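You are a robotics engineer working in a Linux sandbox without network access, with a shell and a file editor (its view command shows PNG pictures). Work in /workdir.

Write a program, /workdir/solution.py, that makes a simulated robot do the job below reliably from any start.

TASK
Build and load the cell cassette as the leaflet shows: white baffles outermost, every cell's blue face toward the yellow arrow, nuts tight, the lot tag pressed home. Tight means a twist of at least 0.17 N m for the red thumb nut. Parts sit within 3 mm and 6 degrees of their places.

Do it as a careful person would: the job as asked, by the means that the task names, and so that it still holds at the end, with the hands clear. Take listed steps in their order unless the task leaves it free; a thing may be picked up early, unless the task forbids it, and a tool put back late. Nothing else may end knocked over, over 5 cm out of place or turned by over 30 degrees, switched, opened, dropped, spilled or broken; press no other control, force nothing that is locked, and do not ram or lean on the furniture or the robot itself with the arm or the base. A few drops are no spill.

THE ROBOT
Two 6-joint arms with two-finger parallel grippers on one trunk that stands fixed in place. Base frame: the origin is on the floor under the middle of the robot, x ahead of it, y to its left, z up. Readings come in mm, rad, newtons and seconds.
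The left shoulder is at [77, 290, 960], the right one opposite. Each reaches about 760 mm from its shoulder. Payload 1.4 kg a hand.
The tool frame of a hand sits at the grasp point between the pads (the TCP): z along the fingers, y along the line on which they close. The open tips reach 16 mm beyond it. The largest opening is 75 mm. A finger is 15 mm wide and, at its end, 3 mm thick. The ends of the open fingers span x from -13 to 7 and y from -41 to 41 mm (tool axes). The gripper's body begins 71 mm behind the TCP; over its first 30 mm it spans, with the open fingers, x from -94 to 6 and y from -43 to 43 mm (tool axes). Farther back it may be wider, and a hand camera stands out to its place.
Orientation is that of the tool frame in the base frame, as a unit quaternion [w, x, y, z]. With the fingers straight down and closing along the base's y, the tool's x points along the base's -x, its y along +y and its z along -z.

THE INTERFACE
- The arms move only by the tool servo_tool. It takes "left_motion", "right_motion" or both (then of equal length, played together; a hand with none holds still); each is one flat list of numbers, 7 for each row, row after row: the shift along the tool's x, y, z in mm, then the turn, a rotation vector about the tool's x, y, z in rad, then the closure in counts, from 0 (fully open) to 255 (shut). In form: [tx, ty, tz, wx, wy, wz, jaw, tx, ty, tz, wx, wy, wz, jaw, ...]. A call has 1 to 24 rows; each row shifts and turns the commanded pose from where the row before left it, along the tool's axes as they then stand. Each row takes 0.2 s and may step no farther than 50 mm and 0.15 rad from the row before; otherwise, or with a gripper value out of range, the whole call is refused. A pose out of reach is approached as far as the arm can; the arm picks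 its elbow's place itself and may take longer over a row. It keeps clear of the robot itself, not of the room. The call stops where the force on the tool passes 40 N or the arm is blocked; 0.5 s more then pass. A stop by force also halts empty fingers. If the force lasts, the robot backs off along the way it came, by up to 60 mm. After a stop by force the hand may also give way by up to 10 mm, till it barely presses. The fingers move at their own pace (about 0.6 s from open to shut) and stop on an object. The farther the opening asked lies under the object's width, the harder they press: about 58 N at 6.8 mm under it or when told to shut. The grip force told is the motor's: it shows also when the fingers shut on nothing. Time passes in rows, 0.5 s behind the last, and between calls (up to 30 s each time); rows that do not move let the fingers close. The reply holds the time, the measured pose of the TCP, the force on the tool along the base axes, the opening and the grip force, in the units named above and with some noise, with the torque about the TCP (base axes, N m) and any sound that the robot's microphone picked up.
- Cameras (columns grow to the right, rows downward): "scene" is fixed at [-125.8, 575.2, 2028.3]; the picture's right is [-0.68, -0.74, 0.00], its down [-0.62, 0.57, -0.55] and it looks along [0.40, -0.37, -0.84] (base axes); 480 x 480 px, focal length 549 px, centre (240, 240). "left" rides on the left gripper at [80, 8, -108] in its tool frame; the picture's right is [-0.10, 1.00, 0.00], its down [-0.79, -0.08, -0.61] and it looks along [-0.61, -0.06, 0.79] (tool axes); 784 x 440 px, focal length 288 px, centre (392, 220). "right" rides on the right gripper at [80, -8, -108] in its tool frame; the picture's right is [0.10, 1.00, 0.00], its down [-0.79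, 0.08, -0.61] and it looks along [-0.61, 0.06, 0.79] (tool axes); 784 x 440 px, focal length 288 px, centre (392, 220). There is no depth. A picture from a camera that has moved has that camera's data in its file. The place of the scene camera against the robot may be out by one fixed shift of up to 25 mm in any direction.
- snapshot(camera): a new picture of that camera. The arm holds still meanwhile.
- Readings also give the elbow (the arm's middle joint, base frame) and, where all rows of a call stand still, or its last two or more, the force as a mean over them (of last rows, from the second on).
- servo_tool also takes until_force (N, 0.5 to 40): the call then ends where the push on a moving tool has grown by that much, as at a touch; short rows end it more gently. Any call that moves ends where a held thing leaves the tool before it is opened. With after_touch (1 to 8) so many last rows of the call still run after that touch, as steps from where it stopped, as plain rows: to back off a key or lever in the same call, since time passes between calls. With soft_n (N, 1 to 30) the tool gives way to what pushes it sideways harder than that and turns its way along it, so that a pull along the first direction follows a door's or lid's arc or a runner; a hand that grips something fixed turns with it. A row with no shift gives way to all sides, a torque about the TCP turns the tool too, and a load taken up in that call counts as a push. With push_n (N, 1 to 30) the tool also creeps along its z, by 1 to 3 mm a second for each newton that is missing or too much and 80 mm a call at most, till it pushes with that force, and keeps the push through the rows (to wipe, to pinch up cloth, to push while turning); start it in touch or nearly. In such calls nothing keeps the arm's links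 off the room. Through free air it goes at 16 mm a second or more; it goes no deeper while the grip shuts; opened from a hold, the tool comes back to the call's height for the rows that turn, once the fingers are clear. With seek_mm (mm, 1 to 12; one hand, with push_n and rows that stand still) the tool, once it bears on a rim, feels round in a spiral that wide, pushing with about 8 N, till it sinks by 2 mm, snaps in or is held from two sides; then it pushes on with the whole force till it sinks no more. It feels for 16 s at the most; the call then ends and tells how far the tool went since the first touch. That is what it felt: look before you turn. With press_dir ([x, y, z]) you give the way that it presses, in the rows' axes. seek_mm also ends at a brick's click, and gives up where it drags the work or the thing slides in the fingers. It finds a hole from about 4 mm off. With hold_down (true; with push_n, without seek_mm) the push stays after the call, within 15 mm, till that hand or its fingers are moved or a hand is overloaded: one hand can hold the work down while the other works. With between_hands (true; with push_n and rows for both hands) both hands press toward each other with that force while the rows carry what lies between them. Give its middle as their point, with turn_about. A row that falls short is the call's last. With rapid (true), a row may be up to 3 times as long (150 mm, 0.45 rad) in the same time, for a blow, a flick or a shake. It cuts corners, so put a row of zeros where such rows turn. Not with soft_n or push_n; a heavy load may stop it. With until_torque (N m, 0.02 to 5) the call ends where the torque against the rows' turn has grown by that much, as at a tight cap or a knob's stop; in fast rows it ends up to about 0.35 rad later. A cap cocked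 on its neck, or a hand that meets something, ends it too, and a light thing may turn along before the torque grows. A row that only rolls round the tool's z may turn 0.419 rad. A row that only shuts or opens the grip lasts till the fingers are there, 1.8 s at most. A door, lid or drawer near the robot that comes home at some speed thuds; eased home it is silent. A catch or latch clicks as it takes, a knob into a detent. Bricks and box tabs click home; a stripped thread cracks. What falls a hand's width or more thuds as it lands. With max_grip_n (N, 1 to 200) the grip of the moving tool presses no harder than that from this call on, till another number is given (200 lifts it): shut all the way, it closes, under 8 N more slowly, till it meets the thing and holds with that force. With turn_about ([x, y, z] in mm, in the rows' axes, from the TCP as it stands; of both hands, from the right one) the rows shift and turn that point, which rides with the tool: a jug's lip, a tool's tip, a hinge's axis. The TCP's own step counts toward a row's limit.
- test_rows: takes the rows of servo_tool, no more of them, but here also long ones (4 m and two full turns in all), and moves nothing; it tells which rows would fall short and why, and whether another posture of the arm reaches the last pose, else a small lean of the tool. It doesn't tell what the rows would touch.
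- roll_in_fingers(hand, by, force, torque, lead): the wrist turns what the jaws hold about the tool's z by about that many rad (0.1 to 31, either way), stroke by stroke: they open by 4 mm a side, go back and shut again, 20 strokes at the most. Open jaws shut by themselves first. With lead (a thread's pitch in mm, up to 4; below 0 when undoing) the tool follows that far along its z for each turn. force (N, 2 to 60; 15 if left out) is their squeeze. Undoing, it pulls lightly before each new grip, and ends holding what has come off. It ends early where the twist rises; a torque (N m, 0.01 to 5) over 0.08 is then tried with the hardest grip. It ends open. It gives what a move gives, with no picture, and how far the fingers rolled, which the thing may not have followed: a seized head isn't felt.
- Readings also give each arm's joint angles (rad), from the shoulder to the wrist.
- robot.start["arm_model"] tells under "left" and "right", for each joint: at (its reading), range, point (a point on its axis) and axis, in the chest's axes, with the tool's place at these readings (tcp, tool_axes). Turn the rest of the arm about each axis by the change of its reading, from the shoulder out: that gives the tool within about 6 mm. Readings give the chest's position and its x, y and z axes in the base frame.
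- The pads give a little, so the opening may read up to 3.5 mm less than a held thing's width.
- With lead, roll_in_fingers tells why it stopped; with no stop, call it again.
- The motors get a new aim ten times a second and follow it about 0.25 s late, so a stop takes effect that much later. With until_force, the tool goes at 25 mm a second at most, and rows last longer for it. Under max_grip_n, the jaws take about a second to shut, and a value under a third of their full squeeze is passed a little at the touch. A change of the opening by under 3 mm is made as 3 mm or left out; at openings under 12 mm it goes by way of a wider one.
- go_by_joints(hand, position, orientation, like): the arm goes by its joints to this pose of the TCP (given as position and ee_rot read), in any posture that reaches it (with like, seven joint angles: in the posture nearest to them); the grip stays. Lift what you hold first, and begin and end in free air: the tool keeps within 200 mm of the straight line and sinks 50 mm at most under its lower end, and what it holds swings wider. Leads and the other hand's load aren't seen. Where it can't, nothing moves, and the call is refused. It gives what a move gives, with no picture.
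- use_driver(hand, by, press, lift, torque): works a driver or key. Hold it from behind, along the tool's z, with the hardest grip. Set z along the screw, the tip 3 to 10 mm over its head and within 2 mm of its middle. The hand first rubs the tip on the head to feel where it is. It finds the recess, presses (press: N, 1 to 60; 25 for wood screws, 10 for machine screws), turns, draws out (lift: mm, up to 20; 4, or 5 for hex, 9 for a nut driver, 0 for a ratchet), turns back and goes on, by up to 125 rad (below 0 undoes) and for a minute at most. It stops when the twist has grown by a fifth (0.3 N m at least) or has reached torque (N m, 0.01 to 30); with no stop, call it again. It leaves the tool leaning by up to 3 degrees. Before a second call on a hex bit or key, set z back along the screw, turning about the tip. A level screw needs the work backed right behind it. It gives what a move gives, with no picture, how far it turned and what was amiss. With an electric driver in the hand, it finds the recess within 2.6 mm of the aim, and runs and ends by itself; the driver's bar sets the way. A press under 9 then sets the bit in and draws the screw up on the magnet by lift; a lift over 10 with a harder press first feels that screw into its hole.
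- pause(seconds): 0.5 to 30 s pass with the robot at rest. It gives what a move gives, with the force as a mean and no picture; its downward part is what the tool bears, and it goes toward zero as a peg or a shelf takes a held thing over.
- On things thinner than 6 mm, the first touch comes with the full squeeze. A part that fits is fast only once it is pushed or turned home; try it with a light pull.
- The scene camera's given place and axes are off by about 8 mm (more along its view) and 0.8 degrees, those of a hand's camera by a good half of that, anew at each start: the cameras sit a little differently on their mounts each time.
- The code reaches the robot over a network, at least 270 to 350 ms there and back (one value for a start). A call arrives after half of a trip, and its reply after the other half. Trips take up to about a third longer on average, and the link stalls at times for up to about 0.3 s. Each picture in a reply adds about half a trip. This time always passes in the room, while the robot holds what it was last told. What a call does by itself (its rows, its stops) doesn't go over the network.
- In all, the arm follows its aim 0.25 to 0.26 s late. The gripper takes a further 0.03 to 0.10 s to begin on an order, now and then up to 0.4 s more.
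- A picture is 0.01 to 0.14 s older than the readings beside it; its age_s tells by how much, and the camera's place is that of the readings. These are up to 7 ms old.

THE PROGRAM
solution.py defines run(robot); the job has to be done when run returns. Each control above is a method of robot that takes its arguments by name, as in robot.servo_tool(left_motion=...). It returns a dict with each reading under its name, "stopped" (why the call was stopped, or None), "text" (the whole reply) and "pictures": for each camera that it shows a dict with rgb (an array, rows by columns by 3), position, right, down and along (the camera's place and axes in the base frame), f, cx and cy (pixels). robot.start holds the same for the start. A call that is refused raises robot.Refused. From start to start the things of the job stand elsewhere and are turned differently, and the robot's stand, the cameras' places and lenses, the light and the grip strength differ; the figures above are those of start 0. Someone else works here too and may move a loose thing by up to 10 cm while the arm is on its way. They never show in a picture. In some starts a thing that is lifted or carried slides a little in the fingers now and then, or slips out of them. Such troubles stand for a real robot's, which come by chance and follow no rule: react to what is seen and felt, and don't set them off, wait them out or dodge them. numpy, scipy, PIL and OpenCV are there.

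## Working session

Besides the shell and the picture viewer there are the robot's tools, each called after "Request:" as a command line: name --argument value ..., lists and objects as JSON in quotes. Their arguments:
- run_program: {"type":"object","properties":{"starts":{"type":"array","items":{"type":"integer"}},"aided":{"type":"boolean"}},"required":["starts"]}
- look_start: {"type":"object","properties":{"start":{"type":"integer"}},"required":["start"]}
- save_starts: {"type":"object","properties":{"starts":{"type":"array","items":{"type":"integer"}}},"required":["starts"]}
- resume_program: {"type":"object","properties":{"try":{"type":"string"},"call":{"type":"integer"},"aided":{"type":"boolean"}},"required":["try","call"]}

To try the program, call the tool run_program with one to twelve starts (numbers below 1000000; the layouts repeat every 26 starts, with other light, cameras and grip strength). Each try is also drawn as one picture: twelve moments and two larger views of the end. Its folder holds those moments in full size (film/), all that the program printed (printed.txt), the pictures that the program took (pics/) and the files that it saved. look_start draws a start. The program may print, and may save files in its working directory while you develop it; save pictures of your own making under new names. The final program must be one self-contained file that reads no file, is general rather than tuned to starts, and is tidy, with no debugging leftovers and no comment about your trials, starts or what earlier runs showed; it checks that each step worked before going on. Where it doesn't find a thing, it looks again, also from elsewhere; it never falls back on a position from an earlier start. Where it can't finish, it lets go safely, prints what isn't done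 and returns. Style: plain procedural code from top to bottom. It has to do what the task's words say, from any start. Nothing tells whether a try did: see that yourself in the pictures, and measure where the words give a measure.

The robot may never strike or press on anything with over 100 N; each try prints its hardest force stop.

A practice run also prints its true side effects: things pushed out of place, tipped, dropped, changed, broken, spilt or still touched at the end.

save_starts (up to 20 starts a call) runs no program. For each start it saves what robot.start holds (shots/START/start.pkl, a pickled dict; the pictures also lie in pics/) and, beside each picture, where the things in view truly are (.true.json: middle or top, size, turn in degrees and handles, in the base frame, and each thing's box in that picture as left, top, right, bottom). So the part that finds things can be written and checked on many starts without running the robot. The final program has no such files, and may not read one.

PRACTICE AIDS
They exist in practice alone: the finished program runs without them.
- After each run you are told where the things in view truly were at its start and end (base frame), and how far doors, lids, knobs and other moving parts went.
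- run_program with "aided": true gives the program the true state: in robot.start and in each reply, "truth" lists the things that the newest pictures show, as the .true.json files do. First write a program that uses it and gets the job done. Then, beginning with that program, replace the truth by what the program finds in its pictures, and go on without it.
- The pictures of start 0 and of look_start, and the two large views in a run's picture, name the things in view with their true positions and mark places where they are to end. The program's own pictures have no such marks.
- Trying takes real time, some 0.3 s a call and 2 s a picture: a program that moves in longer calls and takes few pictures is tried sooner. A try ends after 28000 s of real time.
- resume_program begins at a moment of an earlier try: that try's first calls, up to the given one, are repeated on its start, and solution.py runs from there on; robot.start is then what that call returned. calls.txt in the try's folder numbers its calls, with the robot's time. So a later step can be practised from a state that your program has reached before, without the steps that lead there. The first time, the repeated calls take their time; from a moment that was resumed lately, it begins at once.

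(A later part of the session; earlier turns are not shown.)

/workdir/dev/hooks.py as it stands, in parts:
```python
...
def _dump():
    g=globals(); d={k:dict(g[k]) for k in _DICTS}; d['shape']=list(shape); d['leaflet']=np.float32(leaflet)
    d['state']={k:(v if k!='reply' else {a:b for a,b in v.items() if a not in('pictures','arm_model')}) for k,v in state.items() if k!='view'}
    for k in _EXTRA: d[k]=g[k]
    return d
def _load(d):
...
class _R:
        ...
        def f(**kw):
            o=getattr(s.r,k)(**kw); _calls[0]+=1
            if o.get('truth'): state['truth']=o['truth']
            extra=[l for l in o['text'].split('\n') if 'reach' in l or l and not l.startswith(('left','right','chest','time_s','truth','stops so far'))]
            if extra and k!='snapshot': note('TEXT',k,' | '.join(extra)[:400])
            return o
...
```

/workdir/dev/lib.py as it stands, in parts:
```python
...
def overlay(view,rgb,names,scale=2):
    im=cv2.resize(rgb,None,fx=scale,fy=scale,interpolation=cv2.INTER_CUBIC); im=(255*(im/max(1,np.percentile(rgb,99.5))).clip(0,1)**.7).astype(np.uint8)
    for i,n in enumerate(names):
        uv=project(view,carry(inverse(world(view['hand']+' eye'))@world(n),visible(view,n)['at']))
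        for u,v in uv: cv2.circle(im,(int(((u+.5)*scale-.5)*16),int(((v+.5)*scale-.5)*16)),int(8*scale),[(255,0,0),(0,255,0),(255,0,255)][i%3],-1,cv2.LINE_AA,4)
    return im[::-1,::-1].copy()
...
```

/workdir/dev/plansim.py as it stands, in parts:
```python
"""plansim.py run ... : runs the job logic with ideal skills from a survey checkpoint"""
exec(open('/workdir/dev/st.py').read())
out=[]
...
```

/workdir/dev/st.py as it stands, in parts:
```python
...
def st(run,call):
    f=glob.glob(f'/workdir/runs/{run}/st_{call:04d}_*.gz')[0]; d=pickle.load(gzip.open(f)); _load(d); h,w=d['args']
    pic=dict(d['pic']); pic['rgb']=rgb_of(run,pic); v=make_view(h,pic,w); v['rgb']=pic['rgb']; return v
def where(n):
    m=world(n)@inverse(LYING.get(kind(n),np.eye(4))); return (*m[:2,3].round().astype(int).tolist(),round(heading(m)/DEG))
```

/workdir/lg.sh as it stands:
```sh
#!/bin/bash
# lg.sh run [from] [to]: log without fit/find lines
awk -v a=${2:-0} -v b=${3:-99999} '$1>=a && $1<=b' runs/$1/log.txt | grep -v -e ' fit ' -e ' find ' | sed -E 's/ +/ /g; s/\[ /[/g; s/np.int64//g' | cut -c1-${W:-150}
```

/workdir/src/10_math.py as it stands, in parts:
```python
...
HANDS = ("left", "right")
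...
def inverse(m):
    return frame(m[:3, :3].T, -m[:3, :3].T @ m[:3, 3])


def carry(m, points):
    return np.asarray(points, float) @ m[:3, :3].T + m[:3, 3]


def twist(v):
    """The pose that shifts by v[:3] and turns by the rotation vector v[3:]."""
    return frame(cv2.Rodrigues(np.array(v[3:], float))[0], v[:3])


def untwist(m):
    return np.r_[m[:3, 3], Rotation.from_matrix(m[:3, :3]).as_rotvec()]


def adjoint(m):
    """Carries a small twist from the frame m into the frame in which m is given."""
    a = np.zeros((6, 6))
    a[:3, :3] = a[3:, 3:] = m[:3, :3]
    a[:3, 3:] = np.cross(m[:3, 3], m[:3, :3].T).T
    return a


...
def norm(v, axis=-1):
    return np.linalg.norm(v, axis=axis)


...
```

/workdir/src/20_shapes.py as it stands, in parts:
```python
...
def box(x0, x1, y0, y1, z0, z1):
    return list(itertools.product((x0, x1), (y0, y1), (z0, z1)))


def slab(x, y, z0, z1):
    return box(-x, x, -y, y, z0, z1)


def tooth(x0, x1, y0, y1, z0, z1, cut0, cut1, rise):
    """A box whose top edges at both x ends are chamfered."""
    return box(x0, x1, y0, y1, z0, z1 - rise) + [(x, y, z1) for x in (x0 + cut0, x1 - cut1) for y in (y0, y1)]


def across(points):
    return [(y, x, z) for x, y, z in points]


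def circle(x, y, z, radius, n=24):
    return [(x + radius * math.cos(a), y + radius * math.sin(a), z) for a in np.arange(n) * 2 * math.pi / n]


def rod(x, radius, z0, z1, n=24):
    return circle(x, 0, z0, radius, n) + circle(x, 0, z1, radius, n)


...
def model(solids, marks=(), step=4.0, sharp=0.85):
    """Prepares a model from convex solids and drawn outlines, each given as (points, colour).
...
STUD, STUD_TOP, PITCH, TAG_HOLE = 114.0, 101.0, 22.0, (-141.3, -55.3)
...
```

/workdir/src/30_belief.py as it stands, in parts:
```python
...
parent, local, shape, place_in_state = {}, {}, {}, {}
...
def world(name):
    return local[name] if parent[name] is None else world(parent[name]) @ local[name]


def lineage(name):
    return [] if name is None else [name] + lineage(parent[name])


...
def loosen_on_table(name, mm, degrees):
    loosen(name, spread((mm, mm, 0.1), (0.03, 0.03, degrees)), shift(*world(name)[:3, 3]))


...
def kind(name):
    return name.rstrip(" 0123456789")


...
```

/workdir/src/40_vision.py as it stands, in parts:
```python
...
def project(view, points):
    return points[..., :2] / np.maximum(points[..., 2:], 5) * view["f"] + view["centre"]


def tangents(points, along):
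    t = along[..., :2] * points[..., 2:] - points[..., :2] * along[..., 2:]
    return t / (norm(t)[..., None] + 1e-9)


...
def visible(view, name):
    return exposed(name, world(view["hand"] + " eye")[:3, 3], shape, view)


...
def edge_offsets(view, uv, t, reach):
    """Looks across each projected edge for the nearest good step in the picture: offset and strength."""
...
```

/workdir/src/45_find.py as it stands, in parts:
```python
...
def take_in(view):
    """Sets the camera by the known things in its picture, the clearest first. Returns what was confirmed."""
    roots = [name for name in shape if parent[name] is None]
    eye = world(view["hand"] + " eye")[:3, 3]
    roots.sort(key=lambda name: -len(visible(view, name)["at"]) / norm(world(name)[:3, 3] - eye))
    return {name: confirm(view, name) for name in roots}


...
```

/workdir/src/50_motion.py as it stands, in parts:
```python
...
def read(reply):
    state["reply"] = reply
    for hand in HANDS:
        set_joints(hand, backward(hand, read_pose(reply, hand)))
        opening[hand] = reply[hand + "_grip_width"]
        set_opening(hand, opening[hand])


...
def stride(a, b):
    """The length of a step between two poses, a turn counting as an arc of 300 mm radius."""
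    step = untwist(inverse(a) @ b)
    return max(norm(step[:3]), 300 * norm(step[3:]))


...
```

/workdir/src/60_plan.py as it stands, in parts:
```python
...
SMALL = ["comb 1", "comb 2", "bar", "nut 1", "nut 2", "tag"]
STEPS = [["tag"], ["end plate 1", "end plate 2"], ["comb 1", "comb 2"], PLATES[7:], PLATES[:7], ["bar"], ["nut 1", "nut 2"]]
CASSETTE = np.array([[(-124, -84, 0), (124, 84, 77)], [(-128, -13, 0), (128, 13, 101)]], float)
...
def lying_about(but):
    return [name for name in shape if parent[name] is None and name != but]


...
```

```bash
cd /workdir && cat dev/bun.py dev/par.py dev/dims.py | cut -c1-220
```

```text
exec(open('/workdir/dev/lib.py').read()); exec(open('/workdir/dev/par.py').read())
def rig(p,hands=HANDS):
    for d in(parent,local,shape,place_in_state,joints,seen_from,table_colour): d.clear()
    state['cov']=np.zeros((0,0))
    for h in HANDS:
        arm_error[h]=np.zeros(15); put(h+' arm',None,np.eye(4),ARM_SPREAD); set_joints(h,np.array([0,.5,1.5,1,1.57,0])); put(h,h+' arm',np.eye(4)); put(h+' eye',h,nominal_mount(h),spread((5,5,7),.6))
        s=SIDE[h]
        for n,f in((' finger a',s_finger if s>0 else s_fingerB),(' finger b',s_fingerB if s>0 else s_finger)):
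            put(h+n,h,np.eye(4)); FN[h+n]=f; shape[h+n]=model(*f(p),step=2,sharp=-2)
        put(h+' carriage',h+' finger a',np.eye(4)); shape[h+' carriage']=model([(box(-50,10,-37*s,23*s,-77,-62),None)])
        put(h+' body',h,np.eye(4)); shape[h+' body']=model([(box(-94,9,-42,42,-140,-74),None)])
FN={}
def verts(f,p):
    s,m=f(p); return np.concatenate([np.array(x,float) for x,_ in list(s)+list(m)]),np.concatenate([[i]*len(x) for i,(x,_) in enumerate(list(s)+list(m))])
def dsample(f,p,free,S):
    V,g=verts(f,p); dV=np.array([(verts(f,{**p,n:p[n]+.01})[0]-V)/.01 for n in free]).reshape(len(free),-1,3)
    d=S['along']/norm(S['along'])[:,None]; rel=V[None]-S['at'][:,None]; t=(rel*d[:,None]).sum(2); on=norm(rel-t[...,None]*d[:,None])<1e-4
    i=np.where(on&(t<0),t,-1e9).argmax(1); j=np.where(on&(t>0),t,1e9).argmin(1); r=np.arange(len(d)); a=t[r,j]/(t[r,j]-t[r,i])
    return dV[:,i]*a[None,:,None]+dV[:,j]*(1-a)[None,:,None]
def rows(view,name,p,free,reach):
    s=visible(view,name)
    if len(s['at'])<4: return None
    seen=inverse(world(view['hand']+' eye'))@world(name)
    points, along = carry(seen, s["at"]), s["along"] @ seen[:3, :3].T
    uv, t = project(view, points), tangents(points, along); length = norm(project(view, points + along) - uv)
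    offset, strength = edge_offsets(view, uv, t, reach); n = np.c_[-t[:, 1], t[:, 0]]
    pull = np.c_[n, -(n * points[:, :2]).sum(1) / points[:, 2]] * view["f"] / points[:, 2:] @ seen[:3, :3]
    w = np.minimum(length / 12, 1) * np.minimum(strength / 3, 1) / (1 + (offset / (0.6 * reach)) ** 2) ** 2 / 0.3
    return np.c_[pull, np.cross(s["at"], pull)],(dsample(FN[name],p,free,s)*pull).sum(2).T,w,offset,strength
P0=dict(b_x0=-156,b_x1=130,b_w=84,b_h=10,s_x=-126,s_h=16,stud=114,stud_r=3,stud_h=101,t_y0=35,t_y1=45,t_h=20,t_end=100,
 g_in=6.5,g_out=10.5,g_y0=48,g_y1=72,g_h=16,g_c=2,g_ch=2,a_x0=-154.5,a_x1=-128,a_y0=-5,a_y1=45.5,h_x=-141,h_y=-55,h_r=4.2,
 e_t=6,e_w=84,e_h=66,n_0=65,n_1=76,n_z=44,n_c=2,n_ch=3,e_r=3.4,
 c_l=124,c_y0=-9,c_y1=1,c_y2=9,c_h=14,c_end=96.5,
 r_l=104,r_w=70,r_h=8,rt_y0=35,rt_y1=45,rt_h=24,rt_end=100,p_t=2,p_w=64,p_h=64,
 st_l=45,st_w=60,st_h=8,sc_0=6.5,sc_1=12.5,sc_y0=30,sc_y1=54,sc_h=22,
 bar_l=128,bar_w=11,bar_h=10,bar_r=3.6,nut_r=12.5,nut_h=14,nut_z=5,nut_hole=3,tag_r=8,tag_h=14,stem_r=4,stem_l=11,stem_c=2,blk=18,blk_h=14,blk_r=4.5,
 f0x=6,f0y=2,f0z=14,f1x=-4,f1y=2,f1z=16,f2x=-24,f2z=-9,f3x=6,f3y=6.5,f3z=-13,f4x=5,f4y=23,f4z=-53,f5x=-50,f5z=-52,f6z=-62,f7x=-29,f7z=-17)
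TOP=lambda c:{(0,0,1):c}
def s_base(p):
    s=[(box(p['b_x0'],p['b_x1'],-p['b_w'],p['b_w'],0,p['b_h']),'dark'),(box(p['b_x0'],p['s_x'],-p['b_w'],p['b_w'],p['b_h'],p['s_h']),None)]
    for k in(-1,1):
        s+=[(t,None) for t in teeth(p['t_end'],k*p['t_y0'],k*p['t_y1'],p['b_h'],p['t_h'])]
        s.append((circle(k*p['stud'],0,p['b_h'],p['stud_r'],16)+circle(k*p['stud'],0,p['stud_h'],p['stud_r'],16),None))
        for x in(-p['stud'],p['stud']):
            s.append((tooth(x+p['g_in'],x+p['g_out'],k*p['g_y0'],k*p['g_y1'],p['b_h'],p['g_h'],p['g_c'],0,p['g_ch']),None))
            s.append((tooth(x-p['g_out'],x-p['g_in'],k*p['g_y0'],k*p['g_y1'],p['b_h'],p['g_h'],0,p['g_c'],p['g_ch']),None))
    z=p['s_h']+.1
    return s,[([(p['a_x0'],p['a_y0'],z),(p['a_x1'],p['a_y0'],z),(p['a_x1'],p['a_y1'],z),(p['a_x0'],p['a_y1'],z)],'yellow'),(circle(p['h_x'],p['h_y'],z,p['h_r'],12),None)]
def s_end(p):
    w,h,a,b,z,c,ch,t=[p[k] for k in('e_w','e_h','n_0','n_1','n_z','n_c','n_ch','e_t')]
    s=[box(-t,t,-w,w,0,z),across(tooth(-a,a,-t,t,z,h,c,c,ch)),across(tooth(b,w,-t,t,z,h,c,0,ch)),across(tooth(-w,-b,-t,t,z,h,0,c,ch))]
    return [(x,TOP('white')) for x in s],[(circle(0,0,h+.05,p['e_r'],12),None)]
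def s_comb(p): return [(x,'teal') for x in [box(-p['c_l'],p['c_l'],p['c_y0'],p['c_y1'],0,p['c_h'])]+teeth(p['c_end'],p['c_y1'],p['c_y2'],0,p['c_h'])],[]
def s_rack(p):
    s=[(box(-p['r_l'],p['r_l'],-p['r_w'],p['r_w'],0,p['r_h']),'dark')]
    for k in(-1,1): s+=[(t,None) for t in teeth(p['rt_end'],k*p['rt_y0'],k*p['rt_y1'],p['r_h'],p['rt_h'])]
    for k in range(-4,5): s.append((box(22*k-p['p_t'],22*k+p['p_t'],-p['p_w'],p['p_w'],p['r_h'],p['r_h']+p['p_h']),{(0,0,1):'white',(-1,0,0):'blue' if k<3 else None}))
    return s,[]
def s_stand(p):
    s=[(box(-p['st_l'],p['st_l'],-p['st_w'],p['st_w'],0,p['st_h']),'dark')]
    for x,a,b in itertools.product((-27,27),(-1,1),(-1,1)): s.append((box(x+a*p['sc_0'],x+a*p['sc_1'],b*p['sc_y0'],b*p['sc_y1'],p['st_h'],p['sc_h']),'dark'))
    return s,[]
def s_bar(p): return [(box(-p['bar_l'],p['bar_l'],-p['bar_w'],p['bar_w'],0,p['bar_h']),'dark')],[(circle(k*p['stud'],0,p['bar_h']+.05,p['bar_r'],12),None) for k in(-1,1)]
def s_nut(p): return [(circle(0,0,p['nut_z'],p['nut_r'])+circle(0,0,p['nut_h'],p['nut_r']),'red')],[(circle(0,0,p['nut_h']+.05,p['nut_hole'],12),None)]
def s_tag(p): return [(circle(0,0,0,p['tag_r'])+circle(0,0,p['tag_h'],p['tag_r']),'yellow'),(circle(0,0,0,p['stem_r'],16)+circle(0,0,p['stem_c']-p['stem_l'],p['stem_r'],16)+circle(0,0,-p['stem_l'],p['stem_r']-p['stem_c']
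def s_block(p): return [(box(-p['blk'],p['blk'],-p['blk'],p['blk'],0,p['blk_h']),'dark')],[(circle(0,0,p['blk_h']+.05,p['blk_r'],12),None)]
def s_finger(p,k=1):
    g=lambda n:(p[n+'x'],k*p.get(n+'y',0),p[n+'z'])
    on=lambda n:(p[n+'x'],0,p[n+'z'])
    lo=[g('f0'),on('f0'),g('f1'),on('f1'),on('f2'),(p['f2x'],k*3,p['f2z']),g('f3'),on('f3'),on('f7')]
    hi=[g('f3'),on('f3'),on('f7'),g('f4'),on('f5'),(p['f4x'],k*p['f4y'],p['f6z']),(p['f3x'],0,p['f6z']),(-57,0,p['f6z']),(-57,k*p['f4y'],p['f6z'])]
    return [(lo,'dark'),(hi,'dark')],[]
def s_fingerB(p): return s_finger(p,-1)
exec(open('/workdir/dev/bun.py').read())
p=pickle.load(open('dev/p3.pkl','rb')); FIX=dict(p_w=64,p_h=64,r_h=8,p_t=2,nut_h=14,st_h=8,stud=114); p.update(FIX); p.update(rt_y0=43,rt_y1=53,rt_h=26,stem_c=2,stem_l=11,c_end=99); rig(p)
log,S=pickle.load(open('runs/007_start0/log.pkl','rb')); st=pickle.load(open('shots/0/start.pkl','rb'))
LY=lambda p:shift(z=p['tag_r'])@turn(Y,math.pi/2)
def add(n,f,M,s=(3,3,.01),r=(.01,.01,1.5),holder=None):
    FN[n]=f; shape[n]=model(*f(p),step=3); put(n,holder,M); loosen(n,spread(s,r),shift(*world(n)[:3,3]))
add('base',s_base,on_table(483,70,-96*DEG)@shift(13),(.5,.5,.01),(.01,.01,.3))
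add('stand',s_stand,on_table(464,400,-92*DEG))
add('e1',s_end,on_table(465,427,-92*DEG)@shift(z=8),(1,1,.01));add('e2',s_end,on_table(463,373,-92*DEG)@shift(z=8),(1,1,.01))
add('c1',s_comb,on_table(423,285,8*DEG),(1,1,.01));add('c2',s_comb,on_table(532,502,-168*DEG),(1,1,.01))
add('rack',s_rack,on_table(521,-234,1*DEG),(1,1,.01));add('bar',s_bar,on_table(285,-7,-87*DEG),(1,1,.01));add('n1',s_nut,on_table(323,-318,0),(1,1,.01),.01)
add('n2',s_nut,on_table(305,-222,0),(8,8,.01),.01); add('block',s_block,on_table(340,365,0),(10,10,.01),(.01,.01,25)); add('tag',s_tag,on_table(585,260,-90*DEG)@LY(p),(15,15,.01),(.01,.01,20))
objs=['base','stand','e1','e2','c1','c2','rack','bar','n1','n2','block','tag']; V=[]
for h in HANDS:
    v=make_view(h,st['pictures'][h],75.); stand_at(v); print(fit(v,[h+' finger a',h+' finger b']))
for i,s in enumerate(S):
    h=s['cam']
    if h=='scene' or (s['truth'] and 0): continue
    tb=[t for t in s['truth'] if t['name']=='cassette base']; tr=[t for t in s['truth'] if t['name']=='baffle plate']
    if tb and abs(tb[0]['centre'][0]-483)>2: 
        moved=True
    else: moved=False
    if i==22: b1=local['base']; put('base',None,on_table(483,33,-96*DEG)@shift(13),spread((.5,.5,.01),(.01,.01,.3)))
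    t0=time.time(); v=make_view(h,s,s['read'][h+'_grip_width']); v['rgb']=s['rgb']; stand_at(v); t1=time.time()
    if 0: print(i,h,tb[0]['centre'],tb[0]['yaw'],tr and (tr[0]['centre'],tr[0]['yaw'])); continue
    r=fit(v,['base']+(['rack'] if h=='right' else ['e1','e2','c1'])); t2=time.time()
    for n in objs[1:]:
        if n not in r and norm(world(n)[:3,3]-world(h+' eye')[:3,3])<300: r.update(fit(v,[n]))
    if h=='right': print(i,h,round(t1-t0,2),round(t2-t1,2),' '.join(f'{n}:{a:.2f}/{b:.2f}' for n,(a,b,c) in r.items() if c>30))
    del v['maps']; V.append((v,world(h+' eye'),world(h)))

free=[k for k in p if k[0]!='f']; M={n:local[n] for n in objs}; M['base2']=M['base']; M['base']=b1; names=list(M); C=[c for v,c,t in V]; EY={h:local[h+' eye'] for h in HANDS}
for it,reach in enumerate((5,4,4,3,3,2,2,1.5,1.2,1.2)):
    for n in objs: shape[n]=model(*FN[n](p),step=3)
    N=6*len(V)+6*len(names)+len(free); H=np.zeros((N,N)); g=np.zeros(N); R=[]
    for vi,(v,_,_) in enumerate(V):
        h=v['hand']; local[h]=np.eye(4); local[h+' arm']=C[vi]@inverse(EY[h]); set_opening(h,v['width'])
        for n in objs: local[n]=M['base2' if n=='base' and h=='right' else n]
        for n in objs:
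            r=rows(v,n,p,free,reach) if norm(world(n)[:3,3]-C[vi][:3,3])<380 else None
            if r is None: continue
            jac,jp,w,off,st=r; o=6*len(V)+6*names.index('base2' if n=='base' and h=='right' else n)
            J=np.c_[-jac@adjoint(inverse(world(n))@C[vi]),jac@adjoint(inverse(world(n))@shift(*world(n)[:3,3])),jp]; idx=np.r_[6*vi:6*vi+6,o:o+6,N-len(free):N]
            H[np.ix_(idx,idx)]+=J.T@(J*w[:,None]); g[idx]+=J.T@(w*off); R.append(off[st>2])
    lam=np.r_[np.tile([.3]*3+[1e4]*3,len(V)),np.concatenate([[1e9]*3+[1e13]*3 if n=='base' else [.1,.1,1e9,1e13,1e13,100] for n in names]),[1e9 if k in FIX else .5 for k in free]]
    x=np.linalg.solve(H+np.diag(lam),g); C=[c@twist(x[6*i:6*i+6]) for i,c in enumerate(C)]
    for i,n in enumerate(names): S0=shift(*M[n][:3,3]); M[n]=S0@twist(x[6*len(V)+6*i:][:6])@inverse(S0)@M[n]
    for j,n in enumerate(free): p[n]+=x[N-len(free)+j]
    M['tag'][2,3]=740+p['tag_r']
    R=np.concatenate(R); print(np.median(abs(R)).round(2),(abs(R)<1).mean().round(2),end='; ')
print({k:round(float(p[k]),1) for k in free}); pickle.dump(p,open('dev/p4.pkl','wb')); ims=[]

for vi,(u0,v0) in((24,(600,150)),(26,(600,250)),(21,(600,400)),(7,(300,380)),(5,(500,380)),(9,(500,400))):
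    v=V[vi][0]; h=v['hand']; local[h+' arm']=C[vi]@inverse(EY[h]); set_opening(h,v['width'])
    for n in objs: local[n]=M['base2' if n=='base' and h=='right' else n]
    ims.append(overlay(v,v['rgb'],objs,3)[v0*3//2:,u0*3//2:][:560,:780])
sheet(ims,'v/m.png',2)
```

```bash
cd /workdir && cat > dev/ba.py <<'E'
"""bundle adjustment of part geometry on stored states: ba.py"""
exec(open('/workdir/dev/st.py').read())
P=dict(p_t=2.,p_w=64.,p_h=64.,r_l=104.,r_w=70.,rt_y0=40.5,rt_y1=50.5,rt_h=29.,rt_s=2.5,rt_c=3.,rt_r=4.,rt_e=100.,rt_ce=.01,
 c_y0=-8.9,c_y1=.9,c_y2=9.,c_h=14.,c_s=2.5,c_c=3.,c_r=4.,c_e=100.,c_ce=.01,c_l=124.,
 t_y0=35.,t_y1=45.,t_h=20.,t_s=2.5,t_c=3.,t_r=4.,t_e=100.,t_ce=.01,e_t=6.,e_w=84.,e_h=66.,n_0=65.,n_1=76.,n_z=44.,n_c=2.,n_r=3.,e_r=3.5,stud_r=3.,stud_h=100.4,
 tag_r=8.3,tag_h=13.,stem_r=3.8,stem_l=11.5,bar_l=128.,bar_w=11.,bar_h=10.,nut_r=12.5,nut_z=5.,nut_h=14.)
def tt(y0,y1,z0,z1,s,c,r,e,ce): return [tooth(22*k+s if k>-5 else -e,22*k+22-s if k<4 else e,y0,y1,z0,z1,c if k>-5 else ce,c if k<4 else ce,r) for k in range(-5,5)]
def f_plate(p): return [(slab(p['p_t'],p['p_w'],0,p['p_h']),None)],[]
def f_rack(p): return [(slab(p['r_l'],p['r_w'],0,8),'dark')]+[(t,None) for k in(-1,1) for t in tt(p['rt_y0']*k,p['rt_y1']*k,8,p['rt_h'],p['rt_s'],p['rt_c'],p['rt_r'],p['rt_e'],p['rt_ce'])],[]
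def f_comb(p): return [(s,'teal') for s in [box(-p['c_l'],p['c_l'],p['c_y0'],p['c_y1'],0,p['c_h'])]+tt(p['c_y1'],p['c_y2'],0,p['c_h'],p['c_s'],p['c_c'],p['c_r'],p['c_e'],p['c_ce'])],[]
def f_base(p):
    s=[(box(-156,130,-84,84,0,10),'dark'),(box(-156,-126,-84,84,10,16),'dark')]
    for k in(-1,1):
        s+=[(t,None) for t in tt(p['t_y0']*k,p['t_y1']*k,10,p['t_h'],p['t_s'],p['t_c'],p['t_r'],p['t_e'],p['t_ce'])]
        s.append((rod(STUD*k,p['stud_r'],10,p['stud_h'],16),None))
        for x in(-STUD,STUD):
            s.append((tooth(x+6.5,x+11.5,48*k,72*k,10,16,2.5,0,3),None)); s.append((tooth(x-11.5,x-6.5,48*k,72*k,10,16,0,2.5,3),None))
    return s,[([(-154,-5,16.1),(-128,-5,16.1),(-128,45.4,16.1),(-154,45.4,16.1)],'yellow')]
def f_end(p):
    t,w,h,a,b,z,c,r=[p[k] for k in('e_t','e_w','e_h','n_0','n_1','n_z','n_c','n_r')]
    return [(s,None) for s in(slab(t,w,0,z),across(tooth(-a,a,-t,t,z,h,c,c,r)),across(tooth(b,w,-t,t,z,h,c,0,r)),across(tooth(-w,-b,-t,t,z,h,0,c,r)))],[(circle(0,0,h+.1,p['e_r'],12),None)]
def f_bar(p): return [(slab(p['bar_l'],p['bar_w'],0,p['bar_h']),'dark')],[]
FN={'cell':f_plate,'baffle':f_plate,'rack':f_rack,'comb':f_comb,'base':f_base,'end plate':f_end,'bar':f_bar}
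def verts(f,p):
    s,m=f(p); return np.concatenate([np.array(x,float) for x,_ in list(s)+list(m)])
def dsample(V,dV,S):
    d=S['along']/norm(S['along'])[:,None]; rel=V[None]-S['at'][:,None]; t=(rel*d[:,None]).sum(2); on=norm(rel-t[...,None]*d[:,None])<1e-4
    i=np.where(on&(t<0),t,-1e9).argmax(1); j=np.where(on&(t>0),t,1e9).argmin(1); r=np.arange(len(d)); a=t[r,j]/(t[r,j]-t[r,i]+1e-12)
    return dV[:,i]*a[None,:,None]+dV[:,j]*(1-a)[None,:,None]
FIX=('p_w','p_h','r_l','r_w','c_l','c_h','e_w','e_h','bar_l','bar_h')
free=[k for k in P if k not in FIX and not k.startswith(('tag','stem','nut'))]
groups=[]
for a in sys.argv[1:]:
    run,calls=a.split(':'); V=[]
    have=sorted(int(f.split('st_')[-1][:4]) for f in glob.glob(f'/workdir/runs/{run}/st_*.gz'))
    for c in calls.split(','):
        c=min(have,key=lambda k:abs(k-int(c))); v=st(run,c)
        for n in lying_about(None): loosen_on_table(n,.6,.3)
        take_in(v); del v['maps']; V.append([v,world(v['hand']+' eye'),_dump(),c])
    groups.append((run,V))
W=[]
for run,V in groups:
    _load(V[0][2]); W.append({n:world(n) for n in shape if kind(n) in FN and not set(lineage(n))&set(HANDS)})
    for x in V:
        _load(x[2]); near=min(('base','rack'),key=lambda n:norm(world(n)[:3,3]-x[1][:3,3])); x[1]=W[-1][near]@inverse(world(near))@x[1]
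        x.append([n for n in W[-1] if stride(W[-1][near]@inverse(world(near))@world(n),W[-1][n])<12 and not set(lineage(n))&set(HANDS)])
bloom={}
for it,reach in enumerate((4,3,3,2,2,1.5,1.2,1.2)):
    M={k:model(*f(P),step=2) for k,f in FN.items()}
    VV={k:(verts(f,P),np.array([(verts(f,{**P,n:P[n]+.01})-verts(f,P))/.01 for n in free])) for k,f in FN.items()}
    ix={}; N=len(free)
    for gi,(run,V) in enumerate(groups):
        for key in [(gi,n) for n in W[gi]]+[(gi,x[3]) for x in V]: ix[key]=N; N+=6
        for h in HANDS: ix[gi,h]=N; N+=2
    H=np.zeros((N,N)); g=np.zeros(N); R=[]; lam=np.full(N,.3)
    for gi,(run,V) in enumerate(groups):
        for n in W[gi]: lam[ix[gi,n]:][:6]=[.1,.1,1e6,1e9,1e9,100] if n in('base','rack','bar') else [.1,.1,1e6,1e9,1e3,100] if kind(n)!='comb' else [.1,.1,.1,1e3,1e3,100]
        for v,cam,d,c,names in V:
            _load(d); h=v['hand']; lam[ix[gi,c]:][:6]=[.1]*3+[1e3]*3
            local[h+' arm']=cam@inverse(local[h]@local[h+' eye'])
            for n in shape:
                if kind(n) in FN: shape[n]=M[kind(n)]
            for n in names: parent[n],local[n]=None,W[gi][n]
            for n in names:
                s=visible(v,n)
                if len(s['at'])<4: continue
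                seen=inverse(cam)@W[gi][n]; points,along=carry(seen,s['at']),s['along']@seen[:3,:3].T
                uv,t=project(v,points),tangents(points,along); length=norm(project(v,points+along)-uv); nn=np.c_[-t[:,1],t[:,0]]
                off,stre=edge_offsets(v,uv,t,reach)
                pull=np.c_[nn,-(nn*points[:,:2]).sum(1)/points[:,2]]*v['f']/points[:,2:]@seen[:3,:3]
                gray=v['image'].mean(2); at=uv+off[:,None]*nn
                a,b=[cv2.remap(gray,(at+k*nn).astype(np.float32)[:,None],None,cv2.INTER_LINEAR)[:,0] for k in(-1.5,1.5)]
                dark=(a-b)/(a+b+10); zoom=((uv-v['centre'])*nn).sum(1)/100
                bl=bloom.setdefault((gi,h),np.zeros(2)); off=off-bl[0]*dark-bl[1]*zoom
                w=np.minimum(length/12,1)*np.minimum(stre/3,1)/(1+(off/(.6*reach))**2)**2/.3*(norm(points)<330)
                jac=np.c_[pull,np.cross(s['at'],pull)]
                J=np.c_[-jac@adjoint(inverse(W[gi][n])@cam),jac,(dsample(*VV[kind(n)],s)*pull).sum(2).T,dark,zoom]
                idx=np.r_[ix[gi,c]:ix[gi,c]+6,ix[gi,n]:ix[gi,n]+6,:len(free),ix[gi,h]:ix[gi,h]+2]
                H[np.ix_(idx,idx)]+=J.T@(J*w[:,None]); g[idx]+=J.T@(w*off); R.append(off[(stre>2)&(w>0)])
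    C=np.linalg.inv(H+np.diag(lam)); x=C@g
    for j,n in enumerate(free): P[n]+=x[j]
    for k in('rt_ce','c_ce','t_ce'): P[k]=max(P[k],.01)
    for gi,(run,V) in enumerate(groups):
        for n in W[gi]: W[gi][n]=W[gi][n]@twist(x[ix[gi,n]:][:6])
        for y in V: y[1]=y[1]@twist(x[ix[gi,y[3]]:][:6])
        for h in HANDS:
            if (gi,h) in bloom: bloom[gi,h]+=x[ix[gi,h]:][:2]
    R=np.concatenate(R); print(np.median(abs(R)).round(2),(abs(R)<1).mean().round(2),end='; ',flush=True)
print('\n',' '.join(f'{k}={P[k]:.2f}({math.sqrt(C[j,j]):.2f})' for j,k in enumerate(free))); print(bloom)
for gi in range(len(groups)):
    for n in W[gi]:
        if n not in('base','rack','bar'):
            r='rack' if kind(n) in('cell','baffle') else 'base'; u=untwist(inverse(W[gi][r])@W[gi][n]); print(gi,n,u[:3],(inverse(W[gi][r])@W[gi][n])[:2,2]*57) if kind(n)!='cell' else 0
ims=[]
for gi,(run,V) in enumerate(groups):
    for v,cam,d,c,names in V:
        _load(d); h=v['hand']; local[h+' arm']=cam@inverse(local[h]@local[h+' eye'])
        for n in shape:
            if kind(n) in FN: shape[n]=M[kind(n)]
        for n in names: parent[n],local[n]=None,W[gi][n]
        cv2.imwrite(f'/workdir/v/ba_{gi}_{c}.jpg',overlay(v,v['rgb'],names,3)[...,::-1])
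E
export OMP_NUM_THREADS=1 OPENBLAS_NUM_THREADS=1; time python dev/ba.py 026_start4:310,313,317,324,328 026_start7:457,460,464,472,476,494,499 026_start0:277,280,284,290,296 2>&1 | tail -40
```

```text
0.48 0.71; 0.22 0.84; 0.2 0.87; 0.18 0.91; 0.17 0.91; 0.17 0.92; 0.16 0.93; 0.16 0.93; 
 p_t=1.52(0.01) rt_y0=40.15(0.06) rt_y1=50.11(0.06) rt_h=30.06(0.10) rt_s=2.32(0.08) rt_c=3.28(0.09) rt_r=3.53(0.23) rt_e=100.38(0.13) rt_ce=0.07(0.19) c_y0=-8.69(0.82) c_y1=0.65(0.82) c_y2=9.10(0.82) c_s=2.53(0.02) c_c=2.98(0.03) c_r=3.93(0.04) c_e=101.49(0.33) c_ce=2.86(0.84) t_y0=35.01(0.03) t_y1=45.03(0.05) t_h=20.25(0.05) t_s=2.47(0.04) t_c=3.07(0.05) t_r=3.82(0.08) t_e=99.94(0.13) t_ce=2.75(0.25) e_t=5.96(0.02) n_0=65.11(0.07) n_1=75.85(0.07) n_z=44.12(1.83) n_c=1.97(0.05) n_r=2.93(0.08) e_r=3.84(0.13) stud_r=3.01(0.04) stud_h=99.96(0.12) bar_w=11.09(0.09)
{(0, 'left'): array([ 0.66, -0.  ]), (0, 'right'): array([ 1.52, -0.09]), (1, 'left'): array([ 1.  , -0.33]), (1, 'right'): array([0.87, 0.12]), (2, 'left'): array([0.84, 0.19]), (2, 'right'): array([1.39, 0.39])}
0 comb 1 [  0.69 -67.03  54.05] [-0.08 -0.21]
0 comb 2 [ 1.18 66.1  54.  ] [-0.01 -0.25]
0 baffle 1 [65.98 -0.58  8.12] [-0.13  0.02]
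0 baffle 2 [87.77 -0.15  8.13] [ 0.06 -0.02]
0 end plate 1 [-114.     -0.5    10.08] [-0.08 -0.03]
0 end plate 2 [114.57  -0.1   10.19] [-0.34 -0.06]
1 comb 1 [  0.5  -67.14  53.63] [ 0.06 -0.67]
1 comb 2 [ 0.29 66.28 53.9 ] [0.05 0.55]
1 baffle 1 [66.02 -0.19  8.08] [-0.01  0.05]
1 baffle 2 [87.61 -0.57  8.11] [0.32 0.13]
1 end plate 1 [113.66  -1.18  10.4 ] [0.13 0.04]
1 end plate 2 [-113.69   -0.05   10.03] [-0.3  -0.01]
2 comb 1 [-0.94 67.33 54.02] [ 0.1  -0.62]
2 comb 2 [ -1.02 -65.91  54.11] [ 0.12 -0.96]
2 baffle 1 [66.6  -0.16  8.05] [-0.39  0.09]
2 baffle 2 [87.8  -0.07  8.04] [0.28 0.07]
2 end plate 1 [-113.99   -0.73   10.02] [-0.18 -0.03]
2 end plate 2 [113.7    0.49  10.03] [ 0.21 -0.1 ]
real	0m59.023s
user	0m56.815s
sys	0m0.900s
```

```bash
cd /workdir && python - <<'E'
s=open('dev/ba.py').read()
s=s.replace("P=dict(p_t=2.,","GAM=float(os.environ.get('G',1))\nP=dict(p_t=1.5,").replace("rt_y0=40.5,rt_y1=50.5,rt_h=29.","rt_y0=40.,rt_y1=50.,rt_h=30.").replace("c_e=100.,c_ce=.01","c_e=101.,c_ce=3.").replace("t_ce=.01,e_t","t_ce=3.,e_t")
s=s.replace("take_in(v); del v['maps'];","take_in(v); del v['maps']; v['lin']=cv2.GaussianBlur(255*(v['rgb'].astype(np.float32)/255)**GAM,(0,0),.7);")
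s=s.replace("                pull=np.c_[nn,","""                if GAM>1:
                    ss=np.arange(-2.5,2.6,.5); strip=sum(cv2.remap(v['lin'],((uv+off[:,None]*nn+a*t)[:,None]+ss[:,None]*nn[:,None]).astype(np.float32),None,cv2.INTER_LINEAR) for a in(-1.2,0,1.2))
                    rise=norm(strip[:,4:]-strip[:,:-4]); j=rise[:,1:-1].argmax(1); i=np.arange(len(j)); a,b,c_=rise[i,j],rise[i,j+1],rise[i,j+2]
                    off=off+ss[j+3]+(.25*(a-c_)/np.minimum(a-2*b+c_,-1e-6)).clip(-.5,.5)
                pull=np.c_[nn,""")
s=s.replace("(4,3,3,2,2,1.5,1.2,1.2)","(3,2,1.5,1.2,1.2,1.2)").replace("for gi in range(len(groups)):","for gi in range(0):")
open('dev/ba.py','w').write(s)
E
export OMP_NUM_THREADS=1 OPENBLAS_NUM_THREADS=1; A="026_start4:310,313,317,324,328 026_start7:457,460,464,472,476,494,499 026_start0:277,280,284,290,296"; (G=2.2 python dev/ba.py $A > /tmp/a1 2>&1 &  G=3 python dev/ba.py $A > /tmp/a2 2>&1; wait); cat /tmp/a1 /tmp/a2
```

```text
0.43 0.76; 0.21 0.86; 0.18 0.91; 0.17 0.92; 0.16 0.92; 0.15 0.93; 
 p_t=1.50(0.01) rt_y0=40.17(0.06) rt_y1=50.21(0.06) rt_h=29.87(0.10) rt_s=2.17(0.12) rt_c=3.39(0.13) rt_r=3.81(0.27) rt_e=100.34(0.14) rt_ce=0.01(0.19) c_y0=-8.69(0.82) c_y1=0.61(0.82) c_y2=9.11(0.82) c_s=2.52(0.02) c_c=2.99(0.03) c_r=3.84(0.04) c_e=101.38(0.35) c_ce=3.28(0.82) t_y0=35.00(0.03) t_y1=45.03(0.05) t_h=20.26(0.05) t_s=2.49(0.04) t_c=3.04(0.05) t_r=3.78(0.09) t_e=99.95(0.13) t_ce=3.12(0.18) e_t=5.96(0.02) n_0=65.12(0.07) n_1=75.87(0.07) n_z=44.00(1.83) n_c=1.97(0.05) n_r=2.93(0.08) e_r=3.81(0.13) stud_r=3.03(0.04) stud_h=100.08(0.13) bar_w=11.09(0.09)
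{(0, 'left'): array([ 0.26, -0.03]), (0, 'right'): array([ 0.82, -0.03]), (1, 'left'): array([ 0.46, -0.31]), (1, 'right'): array([0.58, 0.1 ]), (2, 'left'): array([0.82, 0.08]), (2, 'right'): array([0.65, 0.21])}
0.42 0.76; 0.22 0.86; 0.19 0.9; 0.18 0.92; 0.17 0.92; 0.16 0.92; 
 p_t=1.48(0.01) rt_y0=40.17(0.07) rt_y1=50.22(0.06) rt_h=29.77(0.10) rt_s=2.12(0.12) rt_c=3.45(0.12) rt_r=3.85(0.28) rt_e=100.31(0.14) rt_ce=0.01(0.19) c_y0=-8.67(0.82) c_y1=0.59(0.82) c_y2=9.12(0.82) c_s=2.52(0.02) c_c=3.00(0.03) c_r=3.77(0.04) c_e=101.27(0.35) c_ce=3.52(0.80) t_y0=34.99(0.03) t_y1=45.02(0.05) t_h=20.27(0.05) t_s=2.49(0.04) t_c=3.05(0.05) t_r=3.75(0.09) t_e=99.95(0.13) t_ce=3.13(0.18) e_t=5.96(0.02) n_0=65.12(0.07) n_1=75.88(0.07) n_z=44.00(1.83) n_c=1.97(0.05) n_r=2.92(0.08) e_r=3.81(0.14) stud_r=3.05(0.04) stud_h=100.07(0.13) bar_w=11.10(0.09)
{(0, 'left'): array([ 0.12, -0.03]), (0, 'right'): array([0.51, 0.03]), (1, 'left'): array([ 0.23, -0.31]), (1, 'right'): array([0.49, 0.1 ]), (2, 'left'): array([0.83, 0.08]), (2, 'right'): array([0.3 , 0.32])}
```

```bash
cd /workdir && W=120 ./lg.sh 026_start7 317 430 | grep -v -e CHECK; for r in 0 4; do W=120 ./lg.sh 026_start$r 111 310 | grep -e dip -e down -e jigg -e "at grasp" -e POOR -e SOUGHT| head -30; done
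```

```text
317 671.6 PRESSED True [[0.02 0.09 -0.07]]
317 671.6 IN SEAT tag [0.02 0.09 -0.07] True
317 671.6 stray 0
317 671.6 TRANSFER end plate 2 left [-114. 0. 10.] [0.17 0.02 -0.99]
321 684.8 arrive left [1.49 0.52 2.44 4.21 1.7 -1.89]
322 687.3 arrive left [-0.79 0.33 -0.99 2.59 -2.4 0.24]
325 691.5 at grasp end plate 2 [-0.84 1.32 0.19 -0.28 -0.05 -0.03]
326 693.0 shut 11.8
328 694.9 in hand [0.63 0.11 -1.57 0.45 0.39 0.19]
331 703.6 arrive left [2.27 -0.68 -0.19 -5.41 2.71 0.39]
332 706.2 arrive left [0.13 -0.42 -1.2 -5.06 -3.4 -1.73]
333 708.6 arrive left [-0.57 0.87 -0.88 -0.62 1.24 3.91]
334 708.6 hover end plate 2 0 [1.03 0.21 93.47]
335 712.8 arrive left [-0.45 0.5 -0.69 -0.64 -0.26 3.44]
336 715.3 arrive left [-0.74 0.09 -1.45 -1.04 -0.28 -0.54]
337 717.8 arrive left [0.86 1.03 0.79 -2.97 1.55 1.65]
338 717.8 hover end plate 2 0 [1.25 0.93 95.27]
339 721.5 arrive left [0.82 -0.14 0.44 -1.18 1.54 -1.1 ]
340 724.0 arrive left [-0.74 0.06 0.43 1.57 -2.2 2.66]
341 726.4 arrive left [0.63 0.64 -0.13 1.11 1.75 0.68]
342 726.4 hover end plate 2 0 [0.59 0.85 94.37]
345 730.8 dip end plate 2 [0.53 -0.2 82.76] [0.2, -0.2, -1.0]
356 749.3 down end plate 2 [-0.08 -0.45 1.01] [0.2, 0.8, 3.7]
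361 756.7 IN SEAT end plate 2 [0.22 -1.91 1.26] True
361 756.7 TRANSFER end plate 1 left [114. 0. 10.] [0.34 0.03 -0.94]
365 768.2 arrive left [2.2 -0.19 1.51 1.68 6.51 0.38]
366 770.6 arrive left [0.93 0.96 0.12 0.14 0.47 0.57]
369 774.9 at grasp end plate 1 [-0.9 0.49 0.8 -0.14 -0.23 0.02]
370 776.4 shut 11.8
372 778.4 in hand [0.65 0.05 -1.67 0.34 0.27 0.05]
376 790.1 arrive left [-0. -1.05 -0.86 -1.52 -4.57 -4.82]
377 792.6 arrive left [-0.73 -0.42 -1.25 4.22 4.32 -3.88]
378 795.1 arrive left [0.88 -0.49 0.92 -6.23 -2.66 4.21]
379 795.1 hover end plate 1 0 [-0.45 0.25 95.23]
382 799.6 dip end plate 1 [0.31 -0.02 83.91] [1.3, -1.1, -0.6]
392 816.0 down end plate 1 [-0.23 -0.03 2.08] [-0.2, 0.1, -0.6]
397 823.4 IN SEAT end plate 1 [-0.45 -1.8 1.75] True
397 823.4 TRANSFER comb 1 left [0. -66.5 54. ] [0. -0. -1.]
401 835.5 arrive left [2.13 1.67 -0.62 2.07 2.35 -6.01]
402 838.0 arrive left [-1.81 -1.09 -1.65 -0. -5.64 2. ]
405 843.1 at grasp comb 1 [-1.65 -0.42 -0.83 0.05 -0.02 -0.26]
406 844.6 shut 17.1
408 846.5 in hand [0.93 0.09 -1.6 0.22 -0. 0.09]
412 858.4 arrive left [1.59 -1.63 0.88 11.12 0.61 2.82]
413 860.8 arrive left [1.64 0.49 1.11 4.03 1.47 2.95]
414 863.3 arrive left [-0.32 -0.61 -0.24 -0.79 5.62 3.05]
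415 863.3 hover comb 1 0 [0.08 0.45 24.99 0.07 0.62 26.11]
418 867.5 dip comb 1 [-0.22 -0.64 13.74 -0.22 -0.18 14.2 ] [-1.2, 0.3, -1.0]
422 873.2 down comb 1 [0.85 -0.96 0.15 0.85 -0.56 -0.35] [0.6, -0.1, 4.1]
427 880.3 IN SEAT comb 1 [0.73 -0.87 -0.14 0.73 -0.88 0.63] True
427 880.3 TRANSFER comb 2 left [0. 66.5 54. ] [0. 0.01 -1. ]
128 291.1 at grasp end plate 1 [-0.6 1.05 -0.61 -0.12 0.16 -0.04]
148 331.3 dip end plate 1 [-0.86 0.1 82.78] [0.3, 0.6, -0.6]
158 348.4 down end plate 1 [-0.2 0.14 0.31] [0.9, -1.4, 1.0]
171 373.1 at grasp end plate 2 [0.27 0.49 -0.19 -0.04 0. -0.36]
192 414.6 dip end plate 2 [-0.69 -0.68 85.8 ] [1.4, -1.4, -0.5]
203 433.0 down end plate 2 [0.1 -0.69 0.86] [-2.5, 0.1, 1.5]
216 458.9 at grasp comb 2 [-0.73 -0.21 -0.62 -0.02 -0.04 -0.04]
233 493.3 dip comb 2 [-0.59 0.45 15.05 -0.59 0.07 15.53] [-0.1, -0.1, -0.7]
237 498.7 down comb 2 [-1.39 0.61 -0.11 -1.39 0.24 -0.05] [0.1, -0.4, 1.0]
251 526.8 at grasp comb 1 [-1.37 0.97 -0.68 -0.3 -0.19 -0.13]
268 562.1 dip comb 1 [0.62 0.05 11.08 0.62 -0.14 11.77] [1.0, -1.1, -0.3]
272 567.6 down comb 1 [0.13 -0.37 -0.99 0.12 -0.87 -0.43] [2.1, 0.1, 3.2]
286 603.8 at grasp baffle 1 [3.86 1.76 5.42 -0.37 0.25 -0.01]
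299 643.0 at grasp rack [0.5 -0.73 0.27 -0.11 -0.11 -0.22]
120 291.0 at grasp nut 2 [-4.57 0.33 -2.32 -0.19 -0.49 0.31]
143 336.8 at grasp end plate 1 [-0.38 -0.44 -0.78 -0.09 -0.31 -0.01]
163 376.6 dip end plate 1 [-0.09 1.1 82.56] [0.0, -0.4, -1.1]
173 393.4 down end plate 1 [-0.19 -0.44 0.04] [0.9, 0.7, 3.5]
186 418.4 at grasp end plate 2 [-0.66 0.45 -0.46 0.02 -0.36 0.03]
207 459.9 dip end plate 2 [0.07 1.37 79.68] [0.3, -0.8, -0.9]
216 474.9 down end plate 2 [-0.02 -0.13 -0.03] [-0.7, -0.3, 1.5]
229 502.0 at grasp comb 1 [0. 0.09 0.49 -0.2 -0.18 -0.06]
246 536.2 dip comb 1 [0.92 0.21 13.21 0.92 0.16 13.79] [0.8, 0.6, 0.9]
250 541.9 down comb 1 [1.05 -0.03 0.15 1.05 0.32 -0.42] [-0.3, 0.5, 4.3]
264 570.0 at grasp comb 2 [-1.91 -1.87 -1.7 -0.12 -0.29 -0.1 ]
285 607.8 at grasp comb 2 [1.63 -0.36 1.49 -0.09 0.36 0.07]
301 640.8 dip comb 2 [-0.83 0.31 11.76 -0.83 0.78 11.77] [1.3, -1.1, -0.8]
305 646.4 down comb 2 [-1.05 0.18 -0.01 -1.06 1.34 -2.05] [1.2, 1.0, 3.3]
```

```bash
cd /workdir && python - <<'E'
s=open('dev/ba.py').read()
s=s.replace("FN={'cell'","""def f_tag(p): return [(rod(0,p['tag_r'],0,p['tag_h']),'yellow'),(rod(0,p['stem_r'],p['stem_k']-p['stem_l'],0,16)+circle(0,0,-p['stem_l'],p['stem_t'],16),'yellow')],[]
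def f_nut(p): return [(rod(0,p['nut_r'],p['nut_z'],p['nut_h']),'red'),(rod(0,p['nut_b'],0,p['nut_z'],16),None)],[(circle(0,0,p['nut_h']+.1,p['nut_o'],12),None)]
FN={'tag':f_tag,'nut':f_nut,'cell'""").replace("nut_h=14.)","nut_h=14.,stem_k=2.5,stem_t=2.4,nut_b=6.,nut_o=3.1)").replace(" and not k.startswith(('tag','stem','nut'))"," and k.startswith(('tag','stem','nut','bar'))")
s=s.replace("if n in('base','rack','bar') else","if kind(n) in('base','rack','bar','nut') else [.1,.1,.1,100,1e9,1e9] if n=='tag' else")
s=s.replace("near=min(('base','rack'),key","near=min(('base','rack','comb 1','comb 2','tag'),key")
s=s.replace("    for k in('rt_ce'","    print([round(W[gi]['tag'][2,3]-740,2) for gi in range(len(groups))],end=' ')\n    for k in('rt_ce'")
open('dev/ba2.py','w').write(s)
E
for r in 6 7 0 4; do echo $r; ls runs/026_start$r/st_00[0-6]* | sed -E 's/.*st_00//; s/_(l|r).*/\1/' | tr '\n' ' '; grep -e "at grasp" runs/026_start$r/log.txt | head -2 | cut -c1-30|tr '\n' ' '; done
export OMP_NUM_THREADS=1 OPENBLAS_NUM_THREADS=1; (python dev/ba2.py 026_start6:4,6,8,10,21,24,28 026_start6:46,49,53,57 026_start7:4,6,8,10,20,23,27 026_start7:43,47,51,55 >/tmp/a1 2>&1 & python dev/ba2.py 026_start0:4,6,8,10,20,23,27 026_start0:43,45,48,52 026_start4:4,6,8,10,20,23,27 026_start4:44,47,50,54 026_start4:114,118 > /tmp/a2 2>&1; wait); cat /tmp/a1 /tmp/a2 | cut -c1-600
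```

```text
6
04l 06l 08l 10l 13r 15r 17r 19r 21l 24l 28l 33l 37l 46l 49l 53r 57r 62r 65r 69r 30 91.3 at grasp tag [ 0.35  0 59 159.9 at grasp tag [-2.8    7
03l 05l 07l 09l 12r 14r 16r 18r 20l 22l 26l 31l 34l 43l 47r 51l 55l 60l 63l 67l 69l 28 80.3 at grasp tag [-0.46 -0 57 150.0 at grasp tag [ 0.28 - 0
03l 05l 07l 09l 12r 14r 16r 18r 20l 22l 26l 31l 34l 43l 45l 47l 51l 56l 59l 63l 67l 28 96.9 at grasp tag [-1.25 -2 53 149.6 at grasp tag [ 1.11 - 4
03l 05l 07l 09l 12r 14r 16r 18r 20l 22l 26l 31l 34l 43l 47r 51l 55l 60l 63l 67l 28 91.8 at grasp tag [-1.24  2 57 164.2 at grasp tag [ 1.15 - Traceback (most recent call last):
  File "/workdir/dev/ba2.py", line 48, in <module>
    _load(x[2]); near=min(('base','rack','comb 1','comb 2','tag'),key=lambda n:norm(world(n)[:3,3]-x[1][:3,3])); x[1]=W[-1][near]@inverse(world(near))@x[1]
                      ~~~^^^^^^^^^^^^^^^^^^^^^^^^^^^^^^^^^^^^^^^^^^^^^^^^^^^^^^^^^^^^^^^^^^^^^^^^^^^^^^^^^^^^^^
  File "/workdir/dev/ba2.py", line 48, in <lambda>
    _load(x[2]); near=min(('base','rack','comb 1','comb 2','tag'),key=lambda n:norm(world(n)[:3,3]-x[1][:3,3])); x[1]=W[-1][near]@inverse(world(near))@x[1]
                                                                                    ~~~~~^^^
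  File "src", line 327, in world
KeyError: 'base'
Traceback (most recent call last):
  File "/workdir/dev/ba2.py", line 48, in <module>
    _load(x[2]); near=min(('base','rack','comb 1','comb 2','tag'),key=lambda n:norm(world(n)[:3,3]-x[1][:3,3])); x[1]=W[-1][near]@inverse(world(near))@x[1]
                      ~~~^^^^^^^^^^^^^^^^^^^^^^^^^^^^^^^^^^^^^^^^^^^^^^^^^^^^^^^^^^^^^^^^^^^^^^^^^^^^^^^^^^^^^^
  File "/workdir/dev/ba2.py", line 48, in <lambda>
    _load(x[2]); near=min(('base','rack','comb 1','comb 2','tag'),key=lambda n:norm(world(n)[:3,3]-x[1][:3,3])); x[1]=W[-1][near]@inverse(world(near))@x[1]
                                                                                    ~~~~~^^^
  File "src", line 327, in world
KeyError: 'base'
```

```bash
cd /workdir && export OMP_NUM_THREADS=1 OPENBLAS_NUM_THREADS=1; (python dev/ba2.py 026_start6:21,24,28 026_start6:49,53,57 026_start7:20,22,26 026_start7:47,51,55 >/tmp/a1 2>&1 & python dev/ba2.py 026_start0:20,22,26 026_start0:45,47,51 026_start4:20,22,26 026_start4:47,51,55 026_start4:114,118 > /tmp/a2 2>&1; wait); cat /tmp/a1 /tmp/a2 | cut -c1-600
```

```text
[np.float64(8.3), np.float64(8.3), np.float64(8.34), np.float64(8.33)] 0.44 0.73; [np.float64(7.77), np.float64(8.84), np.float64(8.48), np.float64(8.38)] 0.26 0.83; [np.float64(6.82), np.float64(8.95), np.float64(8.6), np.float64(8.52)] 0.23 0.85; [np.float64(6.16), np.float64(9.0), np.float64(8.22), np.float64(8.57)] 0.21 0.87; [np.float64(5.64), np.float64(9.0), np.float64(7.82), np.float64(8.62)] 0.21 0.86; [np.float64(5.34), np.float64(9.0), np.float64(7.57), np.float64(8.64)] 0.21 0.85; 
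 tag_r=8.36(0.05) tag_h=13.42(0.16) stem_r=3.81(0.10) stem_l=10.03(0.47) bar_w=11.10(0.02) nut_r=12.51(0.12) nut_z=4.84(0.35) nut_h=14.50(0.26) stem_k=0.55(0.54) stem_t=2.71(1.38) nut_b=6.69(0.60) nut_o=3.71(0.25)
{(0, 'left'): array([1.18, 0.7 ]), (1, 'left'): array([ 0.85, -0.36]), (1, 'right'): array([0.76, 0.17]), (2, 'left'): array([1.  , 1.04]), (3, 'right'): array([0.82, 1.07]), (3, 'left'): array([ 1.79, -1.54])}
[np.float64(8.38), np.float64(8.32), np.float64(8.31), np.float64(8.32), np.float64(16.38)] 0.58 0.64; [np.float64(8.2), np.float64(8.94), np.float64(7.59), np.float64(8.73), np.float64(16.38)] 0.3 0.83; [np.float64(8.18), np.float64(9.06), np.float64(7.64), np.float64(8.84), np.float64(16.38)] 0.25 0.87; [np.float64(8.22), np.float64(9.07), np.float64(7.65), np.float64(8.87), np.float64(16.38)] 0.23 0.9; [np.float64(8.2), np.float64(9.05), np.float64(7.61), np.float64(8.87), np.float64(16.38)] 0.22 0.9; [np.float64(8.14), np.float64(9.04), np.float64(7.58), np.float64(8.85), np.float64(16.38)
 tag_r=8.37(0.04) tag_h=13.34(0.13) stem_r=3.75(0.09) stem_l=10.23(0.25) bar_w=11.11(0.03) nut_r=12.56(0.08) nut_z=4.61(0.21) nut_h=14.05(0.17) stem_k=0.46(0.30) stem_t=2.57(1.03) nut_b=6.55(0.34) nut_o=3.79(0.16)
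{(0, 'left'): array([ 0.2 , -0.61]), (1, 'left'): array([ 0.66, -0.01]), (2, 'left'): array([1.05, 0.8 ]), (3, 'right'): array([1.67, 0.33]), (3, 'left'): array([ 1.21, -0.09]), (4, 'left'): array([1.19, 0.11])}
```

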